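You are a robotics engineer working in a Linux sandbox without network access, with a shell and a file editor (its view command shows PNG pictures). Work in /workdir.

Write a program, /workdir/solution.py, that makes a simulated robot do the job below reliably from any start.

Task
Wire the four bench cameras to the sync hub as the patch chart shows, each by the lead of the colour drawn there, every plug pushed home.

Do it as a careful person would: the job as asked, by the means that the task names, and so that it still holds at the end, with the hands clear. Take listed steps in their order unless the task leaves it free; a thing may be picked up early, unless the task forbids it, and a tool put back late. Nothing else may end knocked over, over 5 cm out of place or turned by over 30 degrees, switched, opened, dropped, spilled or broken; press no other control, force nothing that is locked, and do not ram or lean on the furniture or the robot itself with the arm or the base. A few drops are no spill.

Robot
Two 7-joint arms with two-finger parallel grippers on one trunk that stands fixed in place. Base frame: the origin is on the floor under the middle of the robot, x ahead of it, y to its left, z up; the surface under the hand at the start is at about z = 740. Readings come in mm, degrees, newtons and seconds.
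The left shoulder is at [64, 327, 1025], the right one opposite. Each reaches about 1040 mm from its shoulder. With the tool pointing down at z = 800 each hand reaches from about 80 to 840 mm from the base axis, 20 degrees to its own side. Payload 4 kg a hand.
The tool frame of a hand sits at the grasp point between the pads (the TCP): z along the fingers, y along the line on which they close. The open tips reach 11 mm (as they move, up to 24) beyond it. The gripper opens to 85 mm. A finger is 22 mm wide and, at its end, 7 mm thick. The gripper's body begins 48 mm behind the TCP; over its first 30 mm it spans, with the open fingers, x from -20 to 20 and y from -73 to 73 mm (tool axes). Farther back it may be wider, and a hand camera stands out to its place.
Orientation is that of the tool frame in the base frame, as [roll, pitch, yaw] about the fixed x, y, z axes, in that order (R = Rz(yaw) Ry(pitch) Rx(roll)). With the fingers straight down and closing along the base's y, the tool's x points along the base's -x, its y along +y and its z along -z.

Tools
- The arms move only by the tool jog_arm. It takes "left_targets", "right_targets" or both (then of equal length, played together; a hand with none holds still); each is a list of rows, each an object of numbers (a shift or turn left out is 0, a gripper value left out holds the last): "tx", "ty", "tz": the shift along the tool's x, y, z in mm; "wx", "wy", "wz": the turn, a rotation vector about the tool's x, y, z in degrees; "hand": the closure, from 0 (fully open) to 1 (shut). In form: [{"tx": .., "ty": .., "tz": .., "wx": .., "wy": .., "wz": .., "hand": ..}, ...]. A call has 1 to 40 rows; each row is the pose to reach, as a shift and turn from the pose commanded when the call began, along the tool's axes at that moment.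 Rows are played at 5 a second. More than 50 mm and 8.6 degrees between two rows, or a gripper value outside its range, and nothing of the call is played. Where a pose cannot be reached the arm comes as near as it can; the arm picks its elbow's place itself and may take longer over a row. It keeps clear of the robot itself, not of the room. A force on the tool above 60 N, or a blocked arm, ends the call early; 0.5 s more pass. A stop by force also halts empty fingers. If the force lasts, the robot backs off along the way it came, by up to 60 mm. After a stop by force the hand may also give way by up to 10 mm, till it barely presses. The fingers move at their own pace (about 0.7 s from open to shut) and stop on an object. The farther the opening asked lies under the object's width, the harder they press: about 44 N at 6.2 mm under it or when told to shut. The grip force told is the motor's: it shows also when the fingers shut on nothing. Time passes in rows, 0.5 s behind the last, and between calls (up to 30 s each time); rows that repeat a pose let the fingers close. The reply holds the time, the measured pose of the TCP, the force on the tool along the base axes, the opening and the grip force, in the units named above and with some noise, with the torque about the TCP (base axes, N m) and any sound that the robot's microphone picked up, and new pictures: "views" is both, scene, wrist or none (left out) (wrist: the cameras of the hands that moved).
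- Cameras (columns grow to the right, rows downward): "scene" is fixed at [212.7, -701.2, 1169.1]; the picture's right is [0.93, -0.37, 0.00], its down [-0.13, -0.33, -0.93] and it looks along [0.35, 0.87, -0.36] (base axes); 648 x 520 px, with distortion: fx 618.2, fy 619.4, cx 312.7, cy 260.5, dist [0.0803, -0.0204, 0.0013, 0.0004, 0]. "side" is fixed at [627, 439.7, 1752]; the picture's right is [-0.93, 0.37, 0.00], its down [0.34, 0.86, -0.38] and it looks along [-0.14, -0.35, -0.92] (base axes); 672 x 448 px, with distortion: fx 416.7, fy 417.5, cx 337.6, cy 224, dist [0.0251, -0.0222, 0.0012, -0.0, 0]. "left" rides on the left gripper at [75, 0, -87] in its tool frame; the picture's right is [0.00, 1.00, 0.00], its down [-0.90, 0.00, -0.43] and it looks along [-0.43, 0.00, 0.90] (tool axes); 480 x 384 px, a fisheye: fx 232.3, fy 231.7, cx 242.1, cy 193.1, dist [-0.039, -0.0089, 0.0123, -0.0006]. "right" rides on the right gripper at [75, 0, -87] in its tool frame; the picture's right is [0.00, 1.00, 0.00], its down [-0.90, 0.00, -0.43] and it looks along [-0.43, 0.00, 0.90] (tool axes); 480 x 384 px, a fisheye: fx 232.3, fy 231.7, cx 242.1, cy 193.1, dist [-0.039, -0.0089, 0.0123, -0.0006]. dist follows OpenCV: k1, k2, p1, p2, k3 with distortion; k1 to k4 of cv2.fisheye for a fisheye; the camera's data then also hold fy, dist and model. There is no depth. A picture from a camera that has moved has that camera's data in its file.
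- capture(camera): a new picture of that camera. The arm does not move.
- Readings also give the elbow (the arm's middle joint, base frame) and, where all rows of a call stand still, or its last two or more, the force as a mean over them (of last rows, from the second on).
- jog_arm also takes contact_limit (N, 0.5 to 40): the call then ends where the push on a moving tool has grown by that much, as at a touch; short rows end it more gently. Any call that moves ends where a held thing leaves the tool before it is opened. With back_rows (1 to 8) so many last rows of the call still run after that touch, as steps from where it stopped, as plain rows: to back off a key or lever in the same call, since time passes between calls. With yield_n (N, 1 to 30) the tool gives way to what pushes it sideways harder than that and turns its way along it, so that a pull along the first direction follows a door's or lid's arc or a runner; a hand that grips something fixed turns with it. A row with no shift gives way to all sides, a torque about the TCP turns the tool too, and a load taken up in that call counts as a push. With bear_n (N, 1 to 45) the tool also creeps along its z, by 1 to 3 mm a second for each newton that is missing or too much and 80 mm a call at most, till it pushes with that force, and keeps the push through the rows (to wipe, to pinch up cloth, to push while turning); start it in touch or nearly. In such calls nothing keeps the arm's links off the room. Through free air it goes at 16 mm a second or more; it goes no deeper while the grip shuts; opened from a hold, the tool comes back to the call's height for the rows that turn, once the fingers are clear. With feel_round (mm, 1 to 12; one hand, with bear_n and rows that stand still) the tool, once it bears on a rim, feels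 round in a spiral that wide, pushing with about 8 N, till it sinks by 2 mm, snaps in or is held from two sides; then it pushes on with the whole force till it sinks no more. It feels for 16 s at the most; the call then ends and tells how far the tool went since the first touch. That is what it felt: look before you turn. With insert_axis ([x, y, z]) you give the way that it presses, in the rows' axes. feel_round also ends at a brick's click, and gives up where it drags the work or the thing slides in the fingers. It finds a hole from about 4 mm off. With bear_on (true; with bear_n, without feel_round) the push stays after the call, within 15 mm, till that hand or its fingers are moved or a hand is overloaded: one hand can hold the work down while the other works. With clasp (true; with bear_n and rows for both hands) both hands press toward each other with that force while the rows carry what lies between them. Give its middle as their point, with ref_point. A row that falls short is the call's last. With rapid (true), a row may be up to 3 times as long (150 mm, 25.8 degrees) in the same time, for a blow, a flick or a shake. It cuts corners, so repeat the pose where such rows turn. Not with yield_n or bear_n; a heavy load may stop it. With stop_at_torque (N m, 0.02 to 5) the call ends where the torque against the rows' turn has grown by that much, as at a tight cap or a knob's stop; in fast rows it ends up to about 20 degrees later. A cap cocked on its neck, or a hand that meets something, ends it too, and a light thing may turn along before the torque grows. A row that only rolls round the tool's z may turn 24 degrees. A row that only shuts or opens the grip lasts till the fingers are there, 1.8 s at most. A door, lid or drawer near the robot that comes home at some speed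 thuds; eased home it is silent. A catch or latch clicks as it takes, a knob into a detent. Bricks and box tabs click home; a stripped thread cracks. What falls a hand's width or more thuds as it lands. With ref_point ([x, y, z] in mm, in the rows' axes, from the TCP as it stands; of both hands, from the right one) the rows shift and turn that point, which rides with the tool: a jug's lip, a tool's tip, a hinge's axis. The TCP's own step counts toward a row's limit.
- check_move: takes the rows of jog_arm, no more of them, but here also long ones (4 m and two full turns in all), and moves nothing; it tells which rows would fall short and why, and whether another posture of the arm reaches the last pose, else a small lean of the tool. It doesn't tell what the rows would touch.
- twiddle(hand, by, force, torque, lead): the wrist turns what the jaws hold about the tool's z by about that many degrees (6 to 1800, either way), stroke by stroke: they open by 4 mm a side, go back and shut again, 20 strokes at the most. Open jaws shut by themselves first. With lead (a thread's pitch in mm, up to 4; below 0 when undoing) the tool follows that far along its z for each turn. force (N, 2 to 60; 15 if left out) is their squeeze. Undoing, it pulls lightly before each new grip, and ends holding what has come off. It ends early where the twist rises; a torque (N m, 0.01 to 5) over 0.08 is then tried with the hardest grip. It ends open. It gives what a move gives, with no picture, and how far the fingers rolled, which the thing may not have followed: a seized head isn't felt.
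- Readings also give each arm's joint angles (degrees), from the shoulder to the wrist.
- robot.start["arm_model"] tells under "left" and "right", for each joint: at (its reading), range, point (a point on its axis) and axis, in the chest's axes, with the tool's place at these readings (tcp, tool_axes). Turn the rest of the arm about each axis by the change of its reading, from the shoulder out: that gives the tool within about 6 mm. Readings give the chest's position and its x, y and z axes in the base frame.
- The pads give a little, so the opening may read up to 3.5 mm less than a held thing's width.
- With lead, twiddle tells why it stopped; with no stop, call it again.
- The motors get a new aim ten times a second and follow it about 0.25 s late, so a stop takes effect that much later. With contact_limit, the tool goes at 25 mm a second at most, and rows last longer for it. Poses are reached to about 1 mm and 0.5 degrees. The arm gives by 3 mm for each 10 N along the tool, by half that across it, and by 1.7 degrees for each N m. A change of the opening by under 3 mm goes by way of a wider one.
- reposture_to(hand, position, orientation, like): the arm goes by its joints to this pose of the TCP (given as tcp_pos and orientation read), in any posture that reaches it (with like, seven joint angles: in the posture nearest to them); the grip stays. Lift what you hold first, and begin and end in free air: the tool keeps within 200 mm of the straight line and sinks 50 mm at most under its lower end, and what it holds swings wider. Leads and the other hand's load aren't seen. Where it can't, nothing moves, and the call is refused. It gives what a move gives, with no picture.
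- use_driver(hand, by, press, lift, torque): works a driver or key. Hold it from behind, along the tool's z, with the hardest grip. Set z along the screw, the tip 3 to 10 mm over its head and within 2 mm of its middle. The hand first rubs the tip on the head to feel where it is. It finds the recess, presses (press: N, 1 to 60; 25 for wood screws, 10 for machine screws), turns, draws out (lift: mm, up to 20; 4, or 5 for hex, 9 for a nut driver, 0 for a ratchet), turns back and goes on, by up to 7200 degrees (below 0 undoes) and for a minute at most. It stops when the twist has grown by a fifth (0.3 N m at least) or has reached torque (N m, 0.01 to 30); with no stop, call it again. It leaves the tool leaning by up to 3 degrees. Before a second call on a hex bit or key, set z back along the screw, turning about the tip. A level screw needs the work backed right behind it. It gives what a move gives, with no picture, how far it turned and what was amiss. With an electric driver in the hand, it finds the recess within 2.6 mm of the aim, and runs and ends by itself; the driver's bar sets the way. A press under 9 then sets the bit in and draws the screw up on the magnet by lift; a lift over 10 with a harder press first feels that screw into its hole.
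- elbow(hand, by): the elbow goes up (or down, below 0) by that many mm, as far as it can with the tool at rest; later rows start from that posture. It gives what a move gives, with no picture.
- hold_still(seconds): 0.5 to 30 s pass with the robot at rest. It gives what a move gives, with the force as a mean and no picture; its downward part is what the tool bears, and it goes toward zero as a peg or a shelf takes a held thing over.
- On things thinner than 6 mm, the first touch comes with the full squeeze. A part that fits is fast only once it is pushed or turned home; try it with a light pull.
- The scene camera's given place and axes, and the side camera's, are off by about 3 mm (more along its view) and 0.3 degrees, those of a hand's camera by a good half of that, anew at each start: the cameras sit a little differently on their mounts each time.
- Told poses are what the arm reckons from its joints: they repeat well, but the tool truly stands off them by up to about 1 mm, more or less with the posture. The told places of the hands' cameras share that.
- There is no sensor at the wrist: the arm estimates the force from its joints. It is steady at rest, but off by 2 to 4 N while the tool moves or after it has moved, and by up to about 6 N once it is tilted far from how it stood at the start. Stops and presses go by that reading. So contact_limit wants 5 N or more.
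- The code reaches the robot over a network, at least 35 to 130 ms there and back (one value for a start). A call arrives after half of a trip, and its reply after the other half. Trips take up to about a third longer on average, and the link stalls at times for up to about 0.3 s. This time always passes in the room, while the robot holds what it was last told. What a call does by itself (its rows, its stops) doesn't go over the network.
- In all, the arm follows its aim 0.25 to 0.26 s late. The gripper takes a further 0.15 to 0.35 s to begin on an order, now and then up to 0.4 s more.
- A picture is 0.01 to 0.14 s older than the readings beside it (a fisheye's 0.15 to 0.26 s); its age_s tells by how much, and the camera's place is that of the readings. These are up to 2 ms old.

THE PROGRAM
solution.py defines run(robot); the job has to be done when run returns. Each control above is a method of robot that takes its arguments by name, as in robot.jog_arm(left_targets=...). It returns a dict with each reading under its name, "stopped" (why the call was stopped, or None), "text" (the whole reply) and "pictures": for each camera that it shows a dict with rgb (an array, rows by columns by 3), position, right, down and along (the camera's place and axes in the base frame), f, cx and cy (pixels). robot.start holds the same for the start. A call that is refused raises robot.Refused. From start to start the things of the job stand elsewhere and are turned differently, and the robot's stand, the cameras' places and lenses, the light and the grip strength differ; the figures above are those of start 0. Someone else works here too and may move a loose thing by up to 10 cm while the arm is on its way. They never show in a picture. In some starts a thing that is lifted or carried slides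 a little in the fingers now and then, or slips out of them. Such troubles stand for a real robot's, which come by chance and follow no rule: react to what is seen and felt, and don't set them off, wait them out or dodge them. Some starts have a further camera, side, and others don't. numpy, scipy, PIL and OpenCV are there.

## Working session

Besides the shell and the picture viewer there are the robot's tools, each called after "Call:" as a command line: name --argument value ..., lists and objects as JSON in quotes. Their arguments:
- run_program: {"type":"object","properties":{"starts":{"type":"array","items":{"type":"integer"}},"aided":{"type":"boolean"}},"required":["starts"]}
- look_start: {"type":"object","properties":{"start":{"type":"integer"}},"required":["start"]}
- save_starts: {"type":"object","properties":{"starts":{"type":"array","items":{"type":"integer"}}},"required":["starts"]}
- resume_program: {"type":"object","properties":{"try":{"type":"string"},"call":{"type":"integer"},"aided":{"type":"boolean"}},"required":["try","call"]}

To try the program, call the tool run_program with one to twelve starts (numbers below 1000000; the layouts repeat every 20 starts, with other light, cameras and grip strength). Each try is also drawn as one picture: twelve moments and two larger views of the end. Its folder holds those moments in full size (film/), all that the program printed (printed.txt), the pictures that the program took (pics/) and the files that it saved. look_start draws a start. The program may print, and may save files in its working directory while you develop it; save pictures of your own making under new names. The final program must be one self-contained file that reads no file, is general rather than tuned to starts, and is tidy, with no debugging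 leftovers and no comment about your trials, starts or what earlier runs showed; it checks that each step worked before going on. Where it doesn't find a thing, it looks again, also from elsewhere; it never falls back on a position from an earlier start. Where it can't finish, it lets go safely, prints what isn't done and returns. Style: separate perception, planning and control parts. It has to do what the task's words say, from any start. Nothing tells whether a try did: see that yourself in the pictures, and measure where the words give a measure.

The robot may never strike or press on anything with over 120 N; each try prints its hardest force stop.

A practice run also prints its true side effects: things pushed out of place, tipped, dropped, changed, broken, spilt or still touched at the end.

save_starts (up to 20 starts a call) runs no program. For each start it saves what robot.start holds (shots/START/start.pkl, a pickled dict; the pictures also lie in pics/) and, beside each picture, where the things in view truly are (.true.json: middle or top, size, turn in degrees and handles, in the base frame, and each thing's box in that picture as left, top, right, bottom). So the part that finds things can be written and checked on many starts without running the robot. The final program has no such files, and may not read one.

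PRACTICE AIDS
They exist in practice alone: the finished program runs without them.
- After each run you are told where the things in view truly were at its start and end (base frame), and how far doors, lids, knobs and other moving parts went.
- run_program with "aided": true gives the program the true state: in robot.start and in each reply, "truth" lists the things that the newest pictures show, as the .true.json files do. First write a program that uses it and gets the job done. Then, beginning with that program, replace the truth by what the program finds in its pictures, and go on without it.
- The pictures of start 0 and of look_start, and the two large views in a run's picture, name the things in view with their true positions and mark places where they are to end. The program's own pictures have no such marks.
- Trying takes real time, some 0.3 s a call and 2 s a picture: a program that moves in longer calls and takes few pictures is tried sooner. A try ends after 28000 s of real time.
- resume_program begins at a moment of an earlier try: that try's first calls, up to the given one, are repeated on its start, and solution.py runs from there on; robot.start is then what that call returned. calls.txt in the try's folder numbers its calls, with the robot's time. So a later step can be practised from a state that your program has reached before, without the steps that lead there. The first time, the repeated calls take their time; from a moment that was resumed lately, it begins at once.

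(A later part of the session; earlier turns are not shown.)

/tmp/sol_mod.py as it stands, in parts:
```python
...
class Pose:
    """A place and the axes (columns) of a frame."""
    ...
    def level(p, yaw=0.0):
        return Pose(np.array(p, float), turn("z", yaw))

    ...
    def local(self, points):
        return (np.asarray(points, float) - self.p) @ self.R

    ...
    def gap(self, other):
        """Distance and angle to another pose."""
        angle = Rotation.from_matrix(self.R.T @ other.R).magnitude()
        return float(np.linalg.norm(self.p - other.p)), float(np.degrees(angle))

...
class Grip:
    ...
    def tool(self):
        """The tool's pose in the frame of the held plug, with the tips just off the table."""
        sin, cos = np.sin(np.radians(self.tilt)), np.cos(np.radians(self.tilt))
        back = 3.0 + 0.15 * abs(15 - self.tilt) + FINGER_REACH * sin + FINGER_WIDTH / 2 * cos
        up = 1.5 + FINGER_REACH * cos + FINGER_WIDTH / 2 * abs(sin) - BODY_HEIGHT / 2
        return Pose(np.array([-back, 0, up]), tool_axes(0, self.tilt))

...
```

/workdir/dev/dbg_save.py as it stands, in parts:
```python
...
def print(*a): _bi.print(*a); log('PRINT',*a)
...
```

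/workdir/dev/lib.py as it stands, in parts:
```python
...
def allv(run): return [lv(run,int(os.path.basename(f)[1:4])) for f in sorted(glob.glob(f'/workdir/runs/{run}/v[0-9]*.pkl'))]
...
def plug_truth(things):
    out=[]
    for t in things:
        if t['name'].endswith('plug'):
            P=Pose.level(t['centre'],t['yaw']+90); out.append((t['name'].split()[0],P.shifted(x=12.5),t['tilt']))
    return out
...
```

View /workdir/view/a.png

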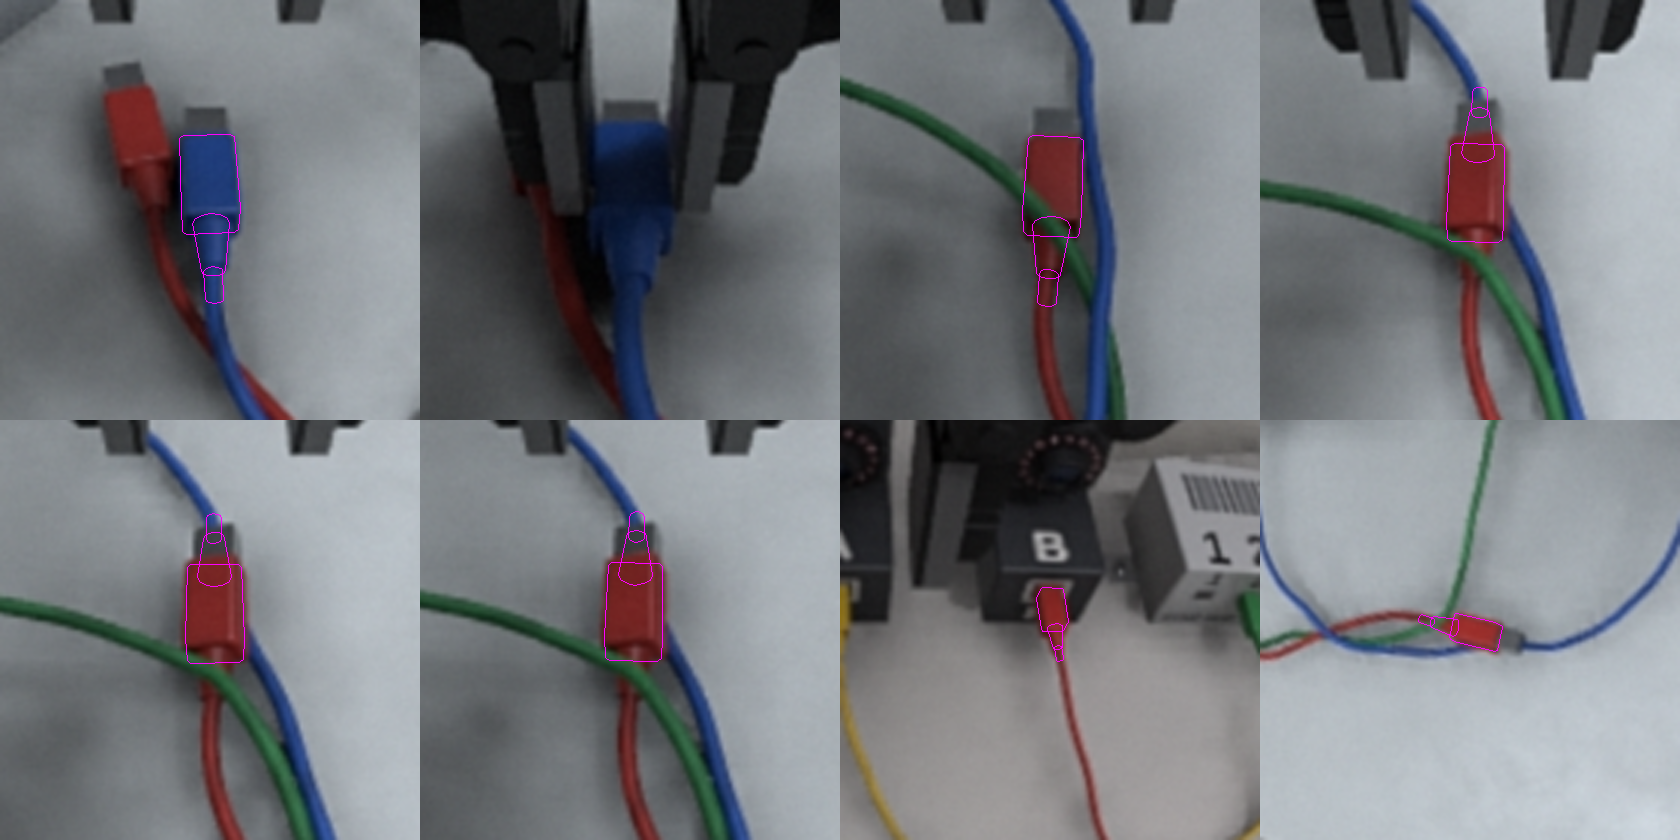

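```bash
cd /workdir/dev && grep -E "^(PLAN|PRINT)|advance|pop" ../runs/010_start0/log.txt | awk '/^PLAN/{printf "\n%s:",$2;next} /advance/{printf " %s",$3;next} {printf " [%s]",substr($0,1,60)}'; echo; cat > t18.py <<'EOF'
from lib import *
run='010_start0'
last={}
for v in allv(run):
    T=v.truth if isinstance(v.truth,list) else v.truth['things']
    for t in T:
        if t['name']=='green plug' and t['centre'][2]>775 and abs(t['centre'][1]-131)<10 and t['centre'][0]>630:
            k=(tuple(t['centre']),t['yaw'],t['tilt'])
            if k!=last: print(v.n,k); last=k
    if v.opening<16:
        c,P,tl=min(plug_truth(T),key=lambda t:t[1].gap(v.tool)[0]); 
        L=Pose.level(v.tool.p,v.tool.yaw).local(P.p)
        print('   held',v.n,c,L,tl)
EOF
python3 t18.py | cut -c1-100 | paste - - 
```

```text
yRl>3: -0.9 -1.1 3.3
gRl>(-195,-16,-45): -1.2
gLl>2: -0.7 -1.0 3.1
yLl>A: -1.3 -1.4 3.3
rLr>(-195,48,45): -2.3
bLl>4: -0.6 -0.4 2.8
rRr>5: -2.1 -2.4 3.0
bRr>D: -2.7 -0.9 3.3
gRr>C: -0.7 -0.9 3.9
rLl>B: 0.9 [   #203 l 284.0 12 [604.3 267.4 811.7] -0.4 F [-1.9 -5.5  0.] -6.4 [PRINT Setback: the red plug has slid in the fingers.]
rLl(5,0)>B: 0.7 0.0 2.6
gRr>C: -3.1 -2.8 4.4 3.5 3.0 2.7 1.0 2.9 3.9 3.4 3.0 [PRINT All four cameras are wired as the chart shows.]
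   held 17 yellow [ 18.91   0.29 -21.6 ] 90	   held 18 yellow [ 19.5    0.46 -22.2 ] 90
   held 23 green [ 19.18  -0.14 -21.5 ] 90	   held 27 green [ 20.6    0.17 -21.1 ] 90
   held 28 green [ 19.8    0.16 -21.8 ] 90	29 ((647.0, 131.0, 782.0), -90.0, 90)
   held 33 yellow [ 18.49  -0.19 -21.5 ] 90	   held 34 yellow [ 18.5   -0.32 -21.7 ] 90
   held 39 red [ 18.99   0.14 -23.1 ] 90	   held 43 blue [ 20.21   0.4  -21.1 ] 90
   held 44 blue [ 19.7    0.01 -20.9 ] 90	   held 49 red [ 19.54   0.27 -22.5 ] 90
   held 50 red [ 19.6    0.33 -23.4 ] 90	   held 55 blue [ 19.89   0.43 -22.4 ] 90
   held 56 blue [ 20.5    0.34 -22.  ] 90	   held 61 green [ 20.49  -0.04 -22.4 ] 88
   held 62 green [ 19.8    0.55 -23.4 ] 88	   held 67 red [ 21.    -0.17 -23.5 ] 91
68 ((644.0, 135.0, 783.0), -103.0, 87)	   held 68 red [ 21.2   -0.25 -23.7 ] 91
69 ((644.0, 130.0, 782.0), -90.0, 90)	   held 72 red [ 16.39   0.31 -20.9 ] 96
73 ((644.0, 132.0, 782.0), -94.0, 90)	   held 73 red [ 16.9  -0.4 -20.9] 96
   held 78 green [ 18.5   -0.48 -23.1 ] 88	79 ((644.0, 132.0, 782.0), -93.0, 90)
   held 79 green [ 18.3   -0.26 -22.6 ] 88	
```

```bash
cd /workdir && ls && ls parts dev && wc -l parts/*.py && cat dev/build.sh && cat parts/10_geometry.py
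```

```text
__pycache__
dev
parts
pics
runs
shots
solution.py
start0
view
dev:
ba0.py
build.sh
ctl0.py
dbg_save.py
emb.py
geo.py
hubs.pkl
kin0.py
lib.py
m.py
mont.py
rough7.pkl
sc.py
t1.py
t10.py
t11.py
t12.py
t13.py
t14.py
t15.py
t16.py
t17.py
t18.py
t2.py
t3.py
t4.py
t5.py
t6.py
t7.py
t8.py
t9.py
tex.py
truth.py
x_cal.py
x_common.py
x_job0.py
x_survey.py
x_tol.py

parts:
10_geometry.py
20_view.py
30_fixtures.py
40_calib.py
50_leads.py
60_plan.py
65_order.py
70_arm.py
75_hand.py
80_job.py
  110 parts/10_geometry.py
  153 parts/20_view.py
  175 parts/30_fixtures.py
  110 parts/40_calib.py
  165 parts/50_leads.py
   65 parts/60_plan.py
  226 parts/65_order.py
  119 parts/70_arm.py
  148 parts/75_hand.py
  249 parts/80_job.py
 1520 total
#!/bin/bash
# usage: build.sh [extra files...]
cd /workdir; cat parts/*.py "$@" > solution.py; python3 -m py_compile solution.py && wc -l solution.py
"""Wire the bench cameras to the sync hub as the patch chart shows.

Lengths are in mm, angles in degrees, forces in N; places are in the base frame.
"""
import itertools
import math
from dataclasses import dataclass, replace
from functools import cached_property, lru_cache

import cv2
import numpy as np
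from scipy import ndimage
from scipy.optimize import least_squares, linear_sum_assignment
from scipy.spatial import cKDTree
from scipy.spatial.transform import Rotation

# ======================================================================================
# Geometry and the sizes of the parts
# ======================================================================================

UP = np.array([0.0, 0.0, 1.0])
SIDES = {"left": 1, "right": -1}
TABLE_Z = 740.0

SOCKET_HEIGHT = 41.7
SOCKET_Z = TABLE_Z + SOCKET_HEIGHT
PORT_COUNT, PORT_PITCH, PORT_SIZE = 6, 34.0, (12.8, 8.8)
FRAME_OUTER, FRAME_INNER = (25.8, 22.6), (18.4, 15.0)  # white frame round a camera's socket
LETTERS = "ABCD"
HUES = {"red": 2.0, "yellow": 48.0, "green": 134.0, "blue": 221.0}

# A plug's frame: origin in the middle of the body's front, x toward the nose, z up.
BODY_LENGTH, BODY_WIDTH, BODY_HEIGHT = 25.0, 15.0, 13.0
NOSE_LENGTH, BOOT_LENGTH, CABLE_RADIUS = 14.0, 14.0, 2.3

CAMERA_IN_TOOL = np.array([75.0, 0.0, -87.0])
FINGER_REACH, FINGER_WIDTH, FINGER_THICKNESS, FULL_OPENING = 24.3, 22.0, 7.0, 85.0


def unit(v):
    v = np.asarray(v, float)
    return v / (np.linalg.norm(v, axis=-1, keepdims=True) + 1e-12)


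def wrap(angle):
    return (angle + 180.0) % 360.0 - 180.0


def turn(axes, angles):
    return Rotation.from_euler(axes, angles, degrees=True).as_matrix()


@dataclass
class Pose:
    """A place and the axes (columns) of a frame."""

    p: np.ndarray
    R: np.ndarray

    @staticmethod
    def level(p, yaw=0.0):
        return Pose(np.array(p, float), turn("z", yaw))

    @property
    def yaw(self):
        return float(np.degrees(np.arctan2(-self.R[0, 1], self.R[1, 1])))

    def __matmul__(self, other):
        return Pose(self.world(other.p), self.R @ other.R)

    def inverse(self):
        return Pose(-self.p @ self.R, self.R.T)

    def world(self, points):
        return np.asarray(points, float) @ self.R.T + self.p

    def local(self, points):
        return (np.asarray(points, float) - self.p) @ self.R

    def shifted(self, x=0.0, y=0.0, z=0.0):
        return Pose(self.world([x, y, z]), self.R)

    def moved(self, by):
        return Pose(self.p + by, self.R)

    def gap(self, other):
        """Distance and angle to another pose."""
        angle = Rotation.from_matrix(self.R.T @ other.R).magnitude()
        return float(np.linalg.norm(self.p - other.p)), float(np.degrees(angle))

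    def toward(self, other, share):
        spin = Rotation.from_matrix(self.R.T @ other.R).as_rotvec()
        return Pose(self.p + share * (other.p - self.p),
                    self.R @ Rotation.from_rotvec(share * spin).as_matrix())


def tool_axes(yaw, tilt):
    """Fingers down, leaning forward by tilt; the hand's camera looks toward yaw."""
    return turn("z", yaw) @ turn("y", 180.0 - tilt)


def tool_for_camera(place, yaw, tilt):
    """The tool pose that puts the hand's camera at a place."""
    axes = tool_axes(yaw, tilt)
    return Pose(np.asarray(place, float) - axes @ CAMERA_IN_TOOL, axes)


def box_corners(xs, ys, zs):
    return np.array(list(itertools.product(xs, ys, zs)), float)
```

```bash
cd /workdir && cat parts/20_view.py parts/30_fixtures.py
```

```text
# ======================================================================================
# Perception: pictures
# ======================================================================================


class View:
    """One picture with its camera model; a hand's picture knows what the gripper hides."""

    def __init__(self, picture, tool=None, opening=FULL_OPENING):
        self.rgb = np.asarray(picture["rgb"], np.uint8)
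        self.gray = self.rgb.astype(np.float32).mean(axis=2)
        u, _, vt = np.linalg.svd(np.array([picture[k] for k in ("right", "down", "along")], float))
        self.told = Pose(np.array(picture["position"], float), (u @ vt).T)
        self.pose = self.told
        self.focal = np.array([picture["f"], picture.get("fy", picture["f"])], float)
        self.centre = np.array([picture["cx"], picture["cy"]], float) - 0.5
        self.dist = np.array(picture.get("dist", np.zeros(5)), float)
        self.fisheye = picture.get("model") == "fisheye"
        self.tool = tool
        rows, cols = np.indices(self.gray.shape)
        radius = np.hypot(cols - self.centre[0], rows - self.centre[1]) / self.focal[0]
        self.inside = ((radius < 1.02) | (not self.fisheye)).astype(np.float32)
        self.clear = self._clear_part(opening)

    def correct(self, mount):
        """Apply the camera's mounting error: a shift and a turn in its own axes."""
        spin = Rotation.from_rotvec(mount[3:], degrees=True).as_matrix()
        self.pose = self.told @ Pose(np.asarray(mount[:3], float), spin)
        return self

    def project(self, points):
        q = self.pose.local(points)
        x, y, z = q[..., 0], q[..., 1], q[..., 2]
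        if self.fisheye:
            radius = np.hypot(x, y) + 1e-9
            angle = np.minimum(np.arctan2(radius, z), 1.5)
            scale = angle * np.polyval([*self.dist[3::-1], 1.0], angle * angle) / radius
            a, b = x * scale, y * scale
        else:
            k1, k2, p1, p2, k3 = self.dist
            x, y = (np.clip(v / np.maximum(z, 1e-3), -1.5, 1.5) for v in (x, y))
            r2 = x * x + y * y
            gain = 1 + r2 * (k1 + r2 * (k2 + r2 * k3))
            a = x * gain + 2 * p1 * x * y + p2 * (r2 + 2 * x * x)
            b = y * gain + 2 * p2 * x * y + p1 * (r2 + 2 * y * y)
        return np.stack([a, b], axis=-1) * self.focal + self.centre

    @cached_property
    def _tint(self):
        """Hue, chroma and brightness, with the grey of the room taken as white."""
        rgb = cv2.GaussianBlur(self.rgb.astype(np.float32), None, 0.6)
        lit = rgb[(self.clear > 0) & (rgb.max(axis=2) < 252)]
        grey = np.median(lit[lit.mean(axis=1) >= np.percentile(lit.mean(axis=1), 40)], axis=0)
        hue, saturation, value = cv2.split(cv2.cvtColor(rgb / grey, cv2.COLOR_RGB2HSV))
        return hue, saturation * value, value

    def chroma(self, colour):
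        """How much of a colour each pixel holds; unlike saturation it mixes evenly at edges."""
        hue, chroma, _ = self._tint
        return chroma * np.clip((30 - np.abs(wrap(hue - HUES[colour]))) / 12, 0, 1)

    def mask(self, colour):
        """From 0 to 1: whether a pixel has a colour, in light or in shade."""
        middle = 0.19 if colour == "green" else 0.31
        return np.clip((self.chroma(colour) / (self._tint[2] + 0.1) - middle) / 0.2 + 0.5, 0, 1)

    @staticmethod
    def read(image, pixels):
        """Values of an image at pixel places of any shape; zero outside it."""
        pixels = np.asarray(pixels, np.float32)
        grid = pixels.reshape(-1, pixels.shape[-2], 2)
        values = cv2.remap(image, grid, None, cv2.INTER_LINEAR)
        return values.reshape(pixels.shape[:-1] + image.shape[2:])

    def sample(self, image, points):
        """Values of an image at points in the room, and whether the camera sees them."""
        pixels = self.project(points)
        return self.read(image, pixels), self.read(self.clear, pixels) > 0.99

    def _clear_part(self, opening):
        clear = self.inside.copy()
        if self.tool is not None:
            for corners in gripper_parts(opening):
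                edges = np.linspace(corners[:, None], corners[None], 5).reshape(-1, 3)
                hull = cv2.convexHull(self.project(self.tool.world(edges)).astype(np.int32))
                cv2.fillConvexPoly(clear, hull, 0.0)
        return clear


def gripper_parts(opening):
    """Convex pieces, in the tool frame, that enclose the gripper as its camera sees it."""
    half = opening / 2
    tip = FINGER_REACH + 3.0 - 13.0 * (opening / FULL_OPENING) ** 2
    parts = [box_corners((-40, 40), (-45, 45), (-110, -70)),
             box_corners((-22, 22), (-40, 40), (-80, -47))]
    for sign in (1, -1):
        pad = box_corners((-13, 13), (half - 2.5, half + 18), (tip - 45, tip))
        link = np.vstack([box_corners((-22, 22), (half - 2.5, half + 36), (tip - 50, tip - 36)),
                          box_corners((-22, 22), (4, 75), (-80, -52))])
        parts += [pad * [1, sign, 1], link * [1, sign, 1]]
    return parts


@dataclass
class Edges:
    """Points on the edges of a thing, each with the edge's way and a step to its bright side."""

    points: np.ndarray
    along: np.ndarray
    bright: np.ndarray

    @staticmethod
    def of(lines, spacing=2.0):
        """From lines given as (one end, other end, step to the bright side)."""
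        rows = []
        for a, b, bright in np.array(lines, float):
            count = max(2, round(np.linalg.norm(b - a) / spacing))
            rows += [(p, unit(b - a), unit(bright)) for p in np.linspace(a, b, count)]
        return Edges(*np.array(rows).transpose(1, 0, 2))


class Sighting:
    """Where a picture shows the edges of a thing, looked for near where a pose puts them."""

    def __init__(self, view, image, edges, pose, reach, clear=None):
        points = pose.world(edges.points)
        pixels = view.project(points)
        along = unit(view.project(points + 0.1 * edges.along @ pose.R.T) - pixels)
        bright = view.project(points + 0.1 * edges.bright @ pose.R.T) - pixels
        normals = along[:, ::-1] * [1, -1]
        normals *= np.sign((normals * bright).sum(axis=1, keepdims=True))

        steps = np.arange(-reach - 1.5, reach + 1.6, 0.25)
        across = pixels[:, None] + steps[:, None] * normals[:, None]
        profile = np.mean([view.read(image, across + k * along[:, None]) for k in (-1, 0, 1)], axis=0)
        slope = ndimage.gaussian_filter1d(profile, 2.5, axis=1, order=1, mode="nearest")[:, 5:-5]
        peak = slope.argmax(axis=1)
        inner = np.clip(peak, 1, slope.shape[1] - 2)
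        before, top, after = (slope[np.arange(len(peak)), inner + k] for k in (-1, 0, 1))
        offset = steps[5 + inner] + 0.125 * (before - after) / np.minimum(before - 2 * top + after, -1e-9)

        visible = np.ones(len(peak), bool) if clear is None else view.read(clear, pixels) > 0.99
        good = visible & (peak == inner) & (top > 0)
        if good.any():
            good &= top > 0.3 * np.percentile(top[good], 70)
        self.view, self.share = view, good.mean()
        self.points, self.normals = edges.points[good], normals[good]
        self.pixels = (pixels + offset[:, None] * normals)[good]

    def misses(self, pose):
        """By how many pixels the edges miss what was seen, with the thing at a pose."""
        return ((self.view.project(pose.world(self.points)) - self.pixels) * self.normals).sum(axis=1)

# ======================================================================================
# Perception: the hub, the cameras and the chart
# ======================================================================================


class Sketch:
    """A drawing of a flat face: u runs to the right and v up the face, from its origin."""

    STEP = 0.5

    def __init__(self, u_range, v_range, shade):
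        self.u0, self.v1 = u_range[0], v_range[1]
        size = (int(np.ptp(v_range) / self.STEP), int(np.ptp(u_range) / self.STEP))
        self.image = np.full(size, shade, np.float32)

    def _patch(self, u, v, width, height):
        col = round((u - width / 2 - self.u0) / self.STEP)
        row = round((self.v1 - v - height / 2) / self.STEP)
        return self.image[max(row, 0):row + round(height / self.STEP),
                          max(col, 0):col + round(width / self.STEP)]

    def box(self, u, v, width, height, shade):
        self._patch(u, v, width, height)[:] = shade

    def glyph(self, char, u, v, height, shade):
        canvas = np.zeros((160, 160), np.uint8)
        cv2.putText(canvas, char, (30, 125), cv2.FONT_HERSHEY_SIMPLEX, 4, 255, 18)
        x, y, w, h = cv2.boundingRect(canvas)
        patch = self._patch(u, v, height * (0.9 if char.isalpha() else w / h * 0.92), height)
        ink = cv2.resize(canvas[y:y + h, x:x + w], patch.shape[::-1], interpolation=cv2.INTER_AREA)
        patch += ink / 255.0 * (shade - patch)


class Pattern:
    """The look of a fixture, whose frame has x into its front, y to the left and z up.

    Each face is (sketch, x and z of its origin, its lean back from upright).
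    """

    def __init__(self, faces, step):
        self.step = step
        rows, profile = [], []
        for sketch, (x, z), lean in faces:
            blurred = cv2.GaussianBlur(sketch.image, None, 0.5 * step / Sketch.STEP)
            stride = round(step / Sketch.STEP)
            rows.append(blurred[stride // 2::stride, stride // 2::stride])
            v = sketch.v1 - (np.arange(len(rows[-1])) + 0.5) * step
            a = np.radians(lean)
            profile.append(np.stack([x + v * np.sin(a), 0 * v, z + v * np.cos(a)], axis=1))
        self.image, self.profile = np.vstack(rows), np.vstack(profile)
        self.first_y = -faces[0][0].u0 - step / 2

    def points(self, pose, extra=0):
        """The pattern's points at a pose, with so many more columns to each side."""
        columns = np.arange(-extra, self.image.shape[1] + extra)
        ys = self.first_y - columns * self.step
        return pose.world(self.profile[:, None] + ys[None, :, None] * np.array([0, 1.0, 0]))

    def match(self, views, pose, extra=0):
        """Correlation with the pictures for each sideways shift of the pose, left to right."""
        points = self.points(pose, extra)
        ones = np.ones_like(self.image)
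        total, weight = 0.0, 0.0
        for view in views:
            shade, seen = view.sample(view.gray, points)
            seen = seen.astype(np.float32)
            shade = np.log(shade + 20) * seen
            n, sx, sxx, st, stt, sxt = (
                cv2.matchTemplate(a, b, cv2.TM_CCORR)[0].astype(float) for a, b in
                ((seen, ones), (shade, ones), (shade ** 2, ones), (seen, self.image),
                 (seen, self.image ** 2), (shade, self.image)))
            n = np.maximum(n, 1.0)
            spread = np.abs((sxx - sx * sx / n + 1e-3 * n) * (stt - st * st / n + 1e-4 * n))
            share = (n / self.image.size) ** 2
            total = total + share * (sxt - sx * st / n) / np.sqrt(spread + 1e-9)
            weight = weight + share
        return total / np.maximum(weight, 0.7)

    def search(self, views, around, depth, width, yaws, count=1):
        """The best matches, as (score, pose), within a depth and a width of a pose."""
        extra = int(width / self.step)
        found = []
        for yaw in yaws:
            for x in np.arange(-depth, depth + 0.1, self.step):
                line = Pose.level(around.world([x, 0, 0]), around.yaw + yaw)
                scores = self.match(views, line, extra)
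                peaks = np.flatnonzero(scores == ndimage.maximum_filter1d(scores, 15))
                for k in peaks[np.argsort(-scores[peaks])[:count]]:
                    found.append((scores[k], line.shifted(y=(extra - k) * self.step)))
        best = []
        for score, pose in sorted(found, key=lambda f: -f[0]):
            if len(best) < count and all(pose.gap(b)[0] > 50 for _, b in best):
                best.append((score, pose))
        return sorted((self.polish(views, pose) for _, pose in best), key=lambda f: -f[0])

    def polish(self, views, pose):
        """Climb to the nearest best match."""
        best = self.match(views, pose)[0]
        for size in (1.0, 0.5, 0.25):
            moves = np.vstack([np.eye(3), -np.eye(3)]) * size * [self.step, self.step, 2.0]
            for _ in range(12):
                trials = [Pose.level(pose.world([x, y, 0]), pose.yaw + a) for x, y, a in moves]
                scores = [self.match(views, trial)[0] for trial in trials]
                if max(scores) <= best:
                    break
                best, pose = max(scores), trials[int(np.argmax(scores))]
        return best, pose


def port_offset(port, pitch=PORT_PITCH):
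    """How far a port lies to the right of the middle of its row."""
    return (port - (PORT_COUNT + 1) / 2) * pitch


def hub_pattern():
    top, front = Sketch((-105, 105), (2, 86), 1.0), Sketch((-105, 105), (-18, 27), 0.8)
    top.box(-3, 59, 184, 32, 0.62)
    for port in range(1, PORT_COUNT + 1):
        u = port_offset(port)
        top.glyph(str(port), u, 16.5, 22, 0.15)
        front.glyph(str(port), u, 17.7, 13.5, 0.15)
        front.box(u, 0, *PORT_SIZE, 0.1)
    return Pattern([(top, (0, 28), 90), (front, (0, 0), 0)], 3.0)


def camera_pattern(letter=None):
    """A camera's base, with one letter or with a blend of all."""
    faces = []
    for v_range, origin, lean, v, height in (((0, 36), (0, 21), 90, 16.5, 21.5),
                                             ((-40, 20), (0, 0), 0, -25, 16)):
        sketches = [Sketch((-28, 28), v_range, 0.0) for _ in letter or LETTERS]
        for sketch, char in zip(sketches, letter or LETTERS):
            sketch.glyph(char, 0, v, height, 1.0)
        sketch.image = np.mean([s.image for s in sketches], axis=0)
        faces.append((sketch, origin, lean))
    front = faces[1][0]
    front.box(0, 0, *FRAME_OUTER, 1.0)
    front.box(0, 0, *FRAME_INNER, 0.1)
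    return Pattern(faces, 1.0 if letter else 2.0)


CHART_LEAN, CHART_Z, CHART_PORT_PITCH = 30.0, TABLE_Z + 157.0, 47.2
CHART_BOXES = (-151.5, -50.5, 50.5, 151.5)


def chart_pattern():
    """The chart's boxes, without its wiring; the origin is the middle of its row of ports."""
    sheet = Sketch((-204, 204), (-68, 196), 1.0)
    sheet.box(0, -22.5, 302, 69, 0.72)
    for port in range(1, PORT_COUNT + 1):
        u = port_offset(port, CHART_PORT_PITCH)
        sheet.box(u, -1, 21, 14, 0.25)
        sheet.glyph(str(port), u, -23, 25, 0.1)
    for u in CHART_BOXES:
        sheet.box(u, 150.5, 84, 65, 0.1)
        sheet.box(u, 159, 30, 34, 0.55)
        sheet.box(u, 130, 70, 10, 0.45)
    return Pattern([(sheet, (0, 0), CHART_LEAN)], 4.0)


def chart_letter_pattern(letter):
    box = Sketch((-30, 30), (139, 181), 0.0)
    box.glyph(letter, 0, 159, 36, 1.0)
    return Pattern([(box, (0, 0), CHART_LEAN)], 2.0)


def assign_letters(views, poses, pattern_of):
    """Give each pose one of the letters; returns the poses by letter and the worst match."""
    patterns = [pattern_of(letter) for letter in LETTERS]
    scores = np.array([[max(pattern.match(views, pose.shifted(x=x), 2).max() for x in (-1.5, 0, 1.5))
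                        for pattern in patterns] for pose in poses])
    rows, cols = linear_sum_assignment(-scores)
    return {LETTERS[c]: poses[r] for r, c in zip(rows, cols)}, scores[rows, cols].min()
```

```bash
cd /workdir && cat parts/50_leads.py parts/60_plan.py
```

```text
# ======================================================================================
# Perception: the leads
# ======================================================================================


def plug_pieces():
    """Convex pieces of a plug's coloured part: body, boot and the start of the cable."""
    angles = np.radians(np.arange(0, 360, 30))
    ring = np.stack([0 * angles, np.cos(angles), np.sin(angles)], axis=1)

    def cone(x0, r0, x1, r1):
        return np.vstack([ring * r0 + [x0, 0, 0], ring * r1 + [x1, 0, 0]])

    half, bevel = np.array([BODY_LENGTH, BODY_WIDTH, BODY_HEIGHT]) / 2, 1.0
    body = np.vstack([box_corners(*[(-h, h) for h in half - bevel * (1 - axis)]) for axis in np.eye(3)])
    end = -BODY_LENGTH - BOOT_LENGTH
    return [body - [half[0], 0, 0], cone(-BODY_LENGTH, 4.8, end, 3.0),
            cone(end, CABLE_RADIUS, end - 8, CABLE_RADIUS)]


PLUG_PIECES = plug_pieces()
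PLUG_FRONT = Edges.of([([0, -4, BODY_HEIGHT / 2], [0, 4, BODY_HEIGHT / 2], [-1, 0, 0])], 1.0)


def plug_distance(view, pose, pixels, pieces=None):
    """How many pixels lie between each pixel and a plug's outline; below zero inside it."""
    distances = []
    for piece in pieces or PLUG_PIECES:
        corners = view.project(pose.world(piece))
        hull = corners[cv2.convexHull(corners.astype(np.float32), returnPoints=False)[:, 0]]
        normals = unit(np.roll(hull, -1, axis=0) - hull)[:, ::-1] * [1, -1]
        distances.append((pixels @ normals.T - (hull * normals).sum(axis=1)).max(axis=-1))
    return np.min(distances, axis=0)


def plug_window(view, pose, rim):
    """The pixels of a box that holds a plug with a rim of so many mm, and that rim in pixels."""
    corners = view.project(pose.world(np.vstack(PLUG_PIECES)))
    rim = max(2.0, rim * view.focal[0] / np.linalg.norm(pose.p - view.pose.p))
    low, high = np.floor(corners.min(axis=0) - rim), np.ceil(corners.max(axis=0) + rim)
    return np.stack(np.meshgrid(np.arange(low[0], high[0] + 1), np.arange(low[1], high[1] + 1)), axis=-1), rim


def match_plug(view, mask, pose, slack=0):
    """How well a colour mask fills a plug's outline and leaves its rim free, at best within so
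    many pixels; returns that and the shift in pixels."""
    pixels, rim = plug_window(view, pose, 5.0)
    distance = plug_distance(view, pose, pixels)
    inside, around = distance < 0, (distance > 0.5) & (distance < rim + 0.5)
    weights = (inside / max(inside.sum(), 1) - around / around.sum()).astype(np.float32)
    size = np.array(weights.shape[::-1]) + 2 * slack
    window = cv2.warpAffine(mask, np.c_[np.eye(2), slack - pixels[0, 0]], tuple(size))
    _, score, _, place = cv2.minMaxLoc(cv2.matchTemplate(window, weights, cv2.TM_CCORR))
    return score, np.array(place, float) - slack


def shows_plug(views, colour, pose):
    """Whether a picture shows a plug of a colour at about a pose."""
    return bool(max(match_plug(view, view.mask(colour) * view.clear, pose.shifted(x=x), 1)[0]
                    for view in views for x in (0, -6) if np.linalg.norm(view.pose.p - pose.p) < 560) > 0.4)


def fit_plug(view, colour, pose_of, values, stiffness=0.02):
    """Adjust the values that give a plug's pose till its outline fits the picture.

    Returns the values and how well the two then overlap, from 0 to 1.
    """
    mask, first = view.mask(colour), np.array(values, float)
    open_to_view = view.inside * (sum(view.mask(other) for other in HUES if other != colour) < 0.15)
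    fitted = np.r_[first, 0.0]
    for _ in range(2):
        pose = pose_of(fitted[:-1])
        pixels, rim = plug_window(view, pose, 4.0)
        near = plug_distance(view, pose, pixels, PLUG_PIECES[:2]) < rim
        pixels = pixels[near & (view.read(open_to_view, pixels) > 0.5)]
        if len(pixels) < 0.5 * near.sum():
            return first, 0.0
        seen = view.read(mask, pixels)

        def cover(v):
            return 0.5 - 0.5 * np.tanh((plug_distance(view, pose_of(v[:-1]), pixels) - v[-1]) / 0.9)

        fitted = least_squares(lambda v: np.r_[cover(v) - seen, (v[:-1] - first) * stiffness, v[-1]],
                               fitted, loss="soft_l1", f_scale=0.3, ftol=1e-4).x
    drawn = cover(fitted)
    return fitted[:-1], float(np.minimum(drawn, seen).sum() / np.maximum(drawn, seen).sum())


def plug_advance(view, colour, pose):
    """How far ahead of a pose the picture shows a plug's front edge; None if it shows none."""
    edge = Sighting(view, view.chroma(colour), PLUG_FRONT, pose, 10)
    if edge.share < 0.6:
        return None
    here, ahead = np.median(edge.misses(pose)), np.median(edge.misses(pose.shifted(x=1)))
    return float(here / (here - ahead))


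def plug_cover(view, colour, pose):
    """From 0 to 1: how much of a colour lies where the fingers would take a plug."""
    x, y = np.meshgrid(np.arange(-30.0, 8), np.arange(-17.0, 18))
    area = view.sample(view.mask(colour), pose.world(np.stack([x, y, 0 * x], axis=-1)))[0].sum()
    return float(np.clip((area - 20) / 60, 0, 1))


class BenchMap:
    """The part of the table in front of the fixtures; a place on it is (x, y, yaw) from the hub."""

    STEP = 2.0

    def __init__(self, hub):
        self.frame = Pose.level([*hub.p[:2], hub.p[2] - SOCKET_HEIGHT], hub.yaw)
        self.xs = np.arange(-400, -1, self.STEP)
        self.ys = np.arange(-590, 591, self.STEP)

    def place(self, pose):
        return tuple(map(round, [*self.frame.local(pose.p)[:2], wrap(pose.yaw - self.frame.yaw)]))

    def plug_at(self, place, height=BODY_HEIGHT / 2):
        return self.frame @ Pose.level([*place[:2], height], place[2])

    def points(self, height):
        x, y = np.meshgrid(self.xs, self.ys, indexing="ij")
        return self.frame.world(np.stack([x, y, 0 * x + height], axis=-1))


def find_plugs(view, colour, bench, seated=()):
    """The plugs of one colour that lie on the table, as (score, pose), best first."""
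    mask = view.mask(colour) * view.clear
    for pose in seated:
        pixels = view.project(pose.world(np.vstack(PLUG_PIECES)))
        cv2.fillConvexPoly(mask, cv2.convexHull(pixels.astype(np.int32)), 0.0)
    points = bench.points(BODY_HEIGHT / 2)
    thickness = ndimage.distance_transform_edt(view.read(mask, view.project(points)) > 0.5) * bench.STEP
    thickness *= np.linalg.norm(points - view.pose.p, axis=-1) < 560
    found = []
    for _ in range(6):
        cell = np.unravel_index(thickness.argmax(), thickness.shape)
        if thickness[cell] < 5.0:
            break
        middle = points[cell]
        thickness[np.linalg.norm(points - middle, axis=-1) < 20] = 0
        slack = int(12 * view.focal[0] / np.linalg.norm(middle - view.pose.p)) + 1
        poses = [Pose.level(middle, yaw).shifted(x=BODY_LENGTH / 2) for yaw in range(-180, 180, 12)]
        (score, shift), pose = max(((match_plug(view, mask, pose, slack), pose) for pose in poses),
                                   key=lambda trial: trial[0][0])
        if score < 0.5:
            continue
        per_mm = view.project(middle + np.eye(3)[:2]) - view.project(middle)
        guess = [*(pose.p[:2] + np.linalg.solve(per_mm.T, shift)), pose.yaw]
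        (x, y, yaw), overlap = fit_plug(view, colour, lambda v: Pose.level([*v[:2], middle[2]], v[2]), guess)
        if overlap > 0.7:
            found.append((overlap, Pose.level([x, y, middle[2]], yaw)))
    return distinct_plugs(found)


def distinct_plugs(found):
    """Of finds, as (score, pose), the best of each group that lies on one spot."""
    kept = []
    for score, pose in sorted(found, key=lambda f: -f[0]):
        middle = pose.shifted(x=-BODY_LENGTH / 2)
        if all(middle.gap(other.shifted(x=-BODY_LENGTH / 2))[0] > 14 for _, other in kept):
            kept.append((score, pose))
    return kept


# ======================================================================================
# Planning: reach and grips
# ======================================================================================

ELBOW_ROOM = 530.0  # how far to the side of the hub an elbow may go
HOVER = 75.0  # how far above a plug a hand stops to look at it


class Reach:
    """Which tool poses an arm reaches with its elbow up, and how far out the elbow has to go."""

    def __init__(self, start, side):
        model = start["arm_model"][side]
        chest = Pose(np.array(start["chest position"], float), np.array(start["chest axes"], float).T)
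        self.sign = SIDES[side]
        self.shoulder, elbow, wrist = chest.world(model["point"])[1::2]
        self.upper, self.fore = np.linalg.norm(elbow - self.shoulder), np.linalg.norm(wrist - elbow)
        self.hand = np.linalg.norm(chest.world(model["tcp"]) - wrist)

    def elbow_out(self, tool):
        """The least distance of the elbow to the arm's own side; infinite if out of reach."""
        wrist = tool.world([0, 0, -self.hand])
        length = np.linalg.norm(wrist - self.shoulder)
        if not 270 < length < self.upper + self.fore - 22:
            return np.inf
        axis = (wrist - self.shoulder) / length
        along = (self.upper ** 2 - self.fore ** 2 + length ** 2) / (2 * length)
        up = unit(UP - axis * axis[2])
        swing = np.radians(np.arange(0, 71, 2.5))[:, None]
        elbows = self.shoulder + along * axis + np.sqrt(self.upper ** 2 - along ** 2) * (
            np.cos(swing) * up + np.sin(swing) * self.sign * np.cross(up, axis))
        forearm = unit(wrist - elbows) @ tool.R
        roll = np.degrees(np.arctan2(-self.sign * forearm[:, 1], -forearm[:, 0])) % 360
        within_limits = (roll > 10) & (roll < 220) & (forearm[:, 2] > np.cos(np.radians(110)))
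        return (self.sign * elbows[within_limits, 1]).min(initial=np.inf)

    def reaches(self, hub, *tools):
        return all(self.elbow_out(tool) - self.sign * hub.p[1] < ELBOW_ROOM for tool in tools)


@dataclass(frozen=True)
class Grip:
    """How the fingers take a plug: leaning by tilt, and askew of it till they have closed."""

    tilt: float = 15.0
    askew: float = 0.0

    @property
    def tool(self):
        """The tool's pose in the frame of the held plug, with the tips just off the table."""
        sin, cos = np.sin(np.radians(self.tilt)), np.cos(np.radians(self.tilt))
        back = 3.0 + 0.15 * abs(15 - self.tilt) + FINGER_REACH * sin + FINGER_WIDTH / 2 * cos
        up = 1.5 + FINGER_REACH * cos + FINGER_WIDTH / 2 * abs(sin) - BODY_HEIGHT / 2
        return Pose(np.array([-back, 0, up]), tool_axes(0, self.tilt))

    @property
    def opening(self):
        return 26.0 + 0.35 * abs(self.askew)

    def on(self, plug):
        """The tool's pose for taking a plug."""
        middle = plug.shifted(x=-BODY_LENGTH / 2)
        return Pose.level(middle.p, plug.yaw + self.askew).shifted(x=BODY_LENGTH / 2) @ self.tool
```

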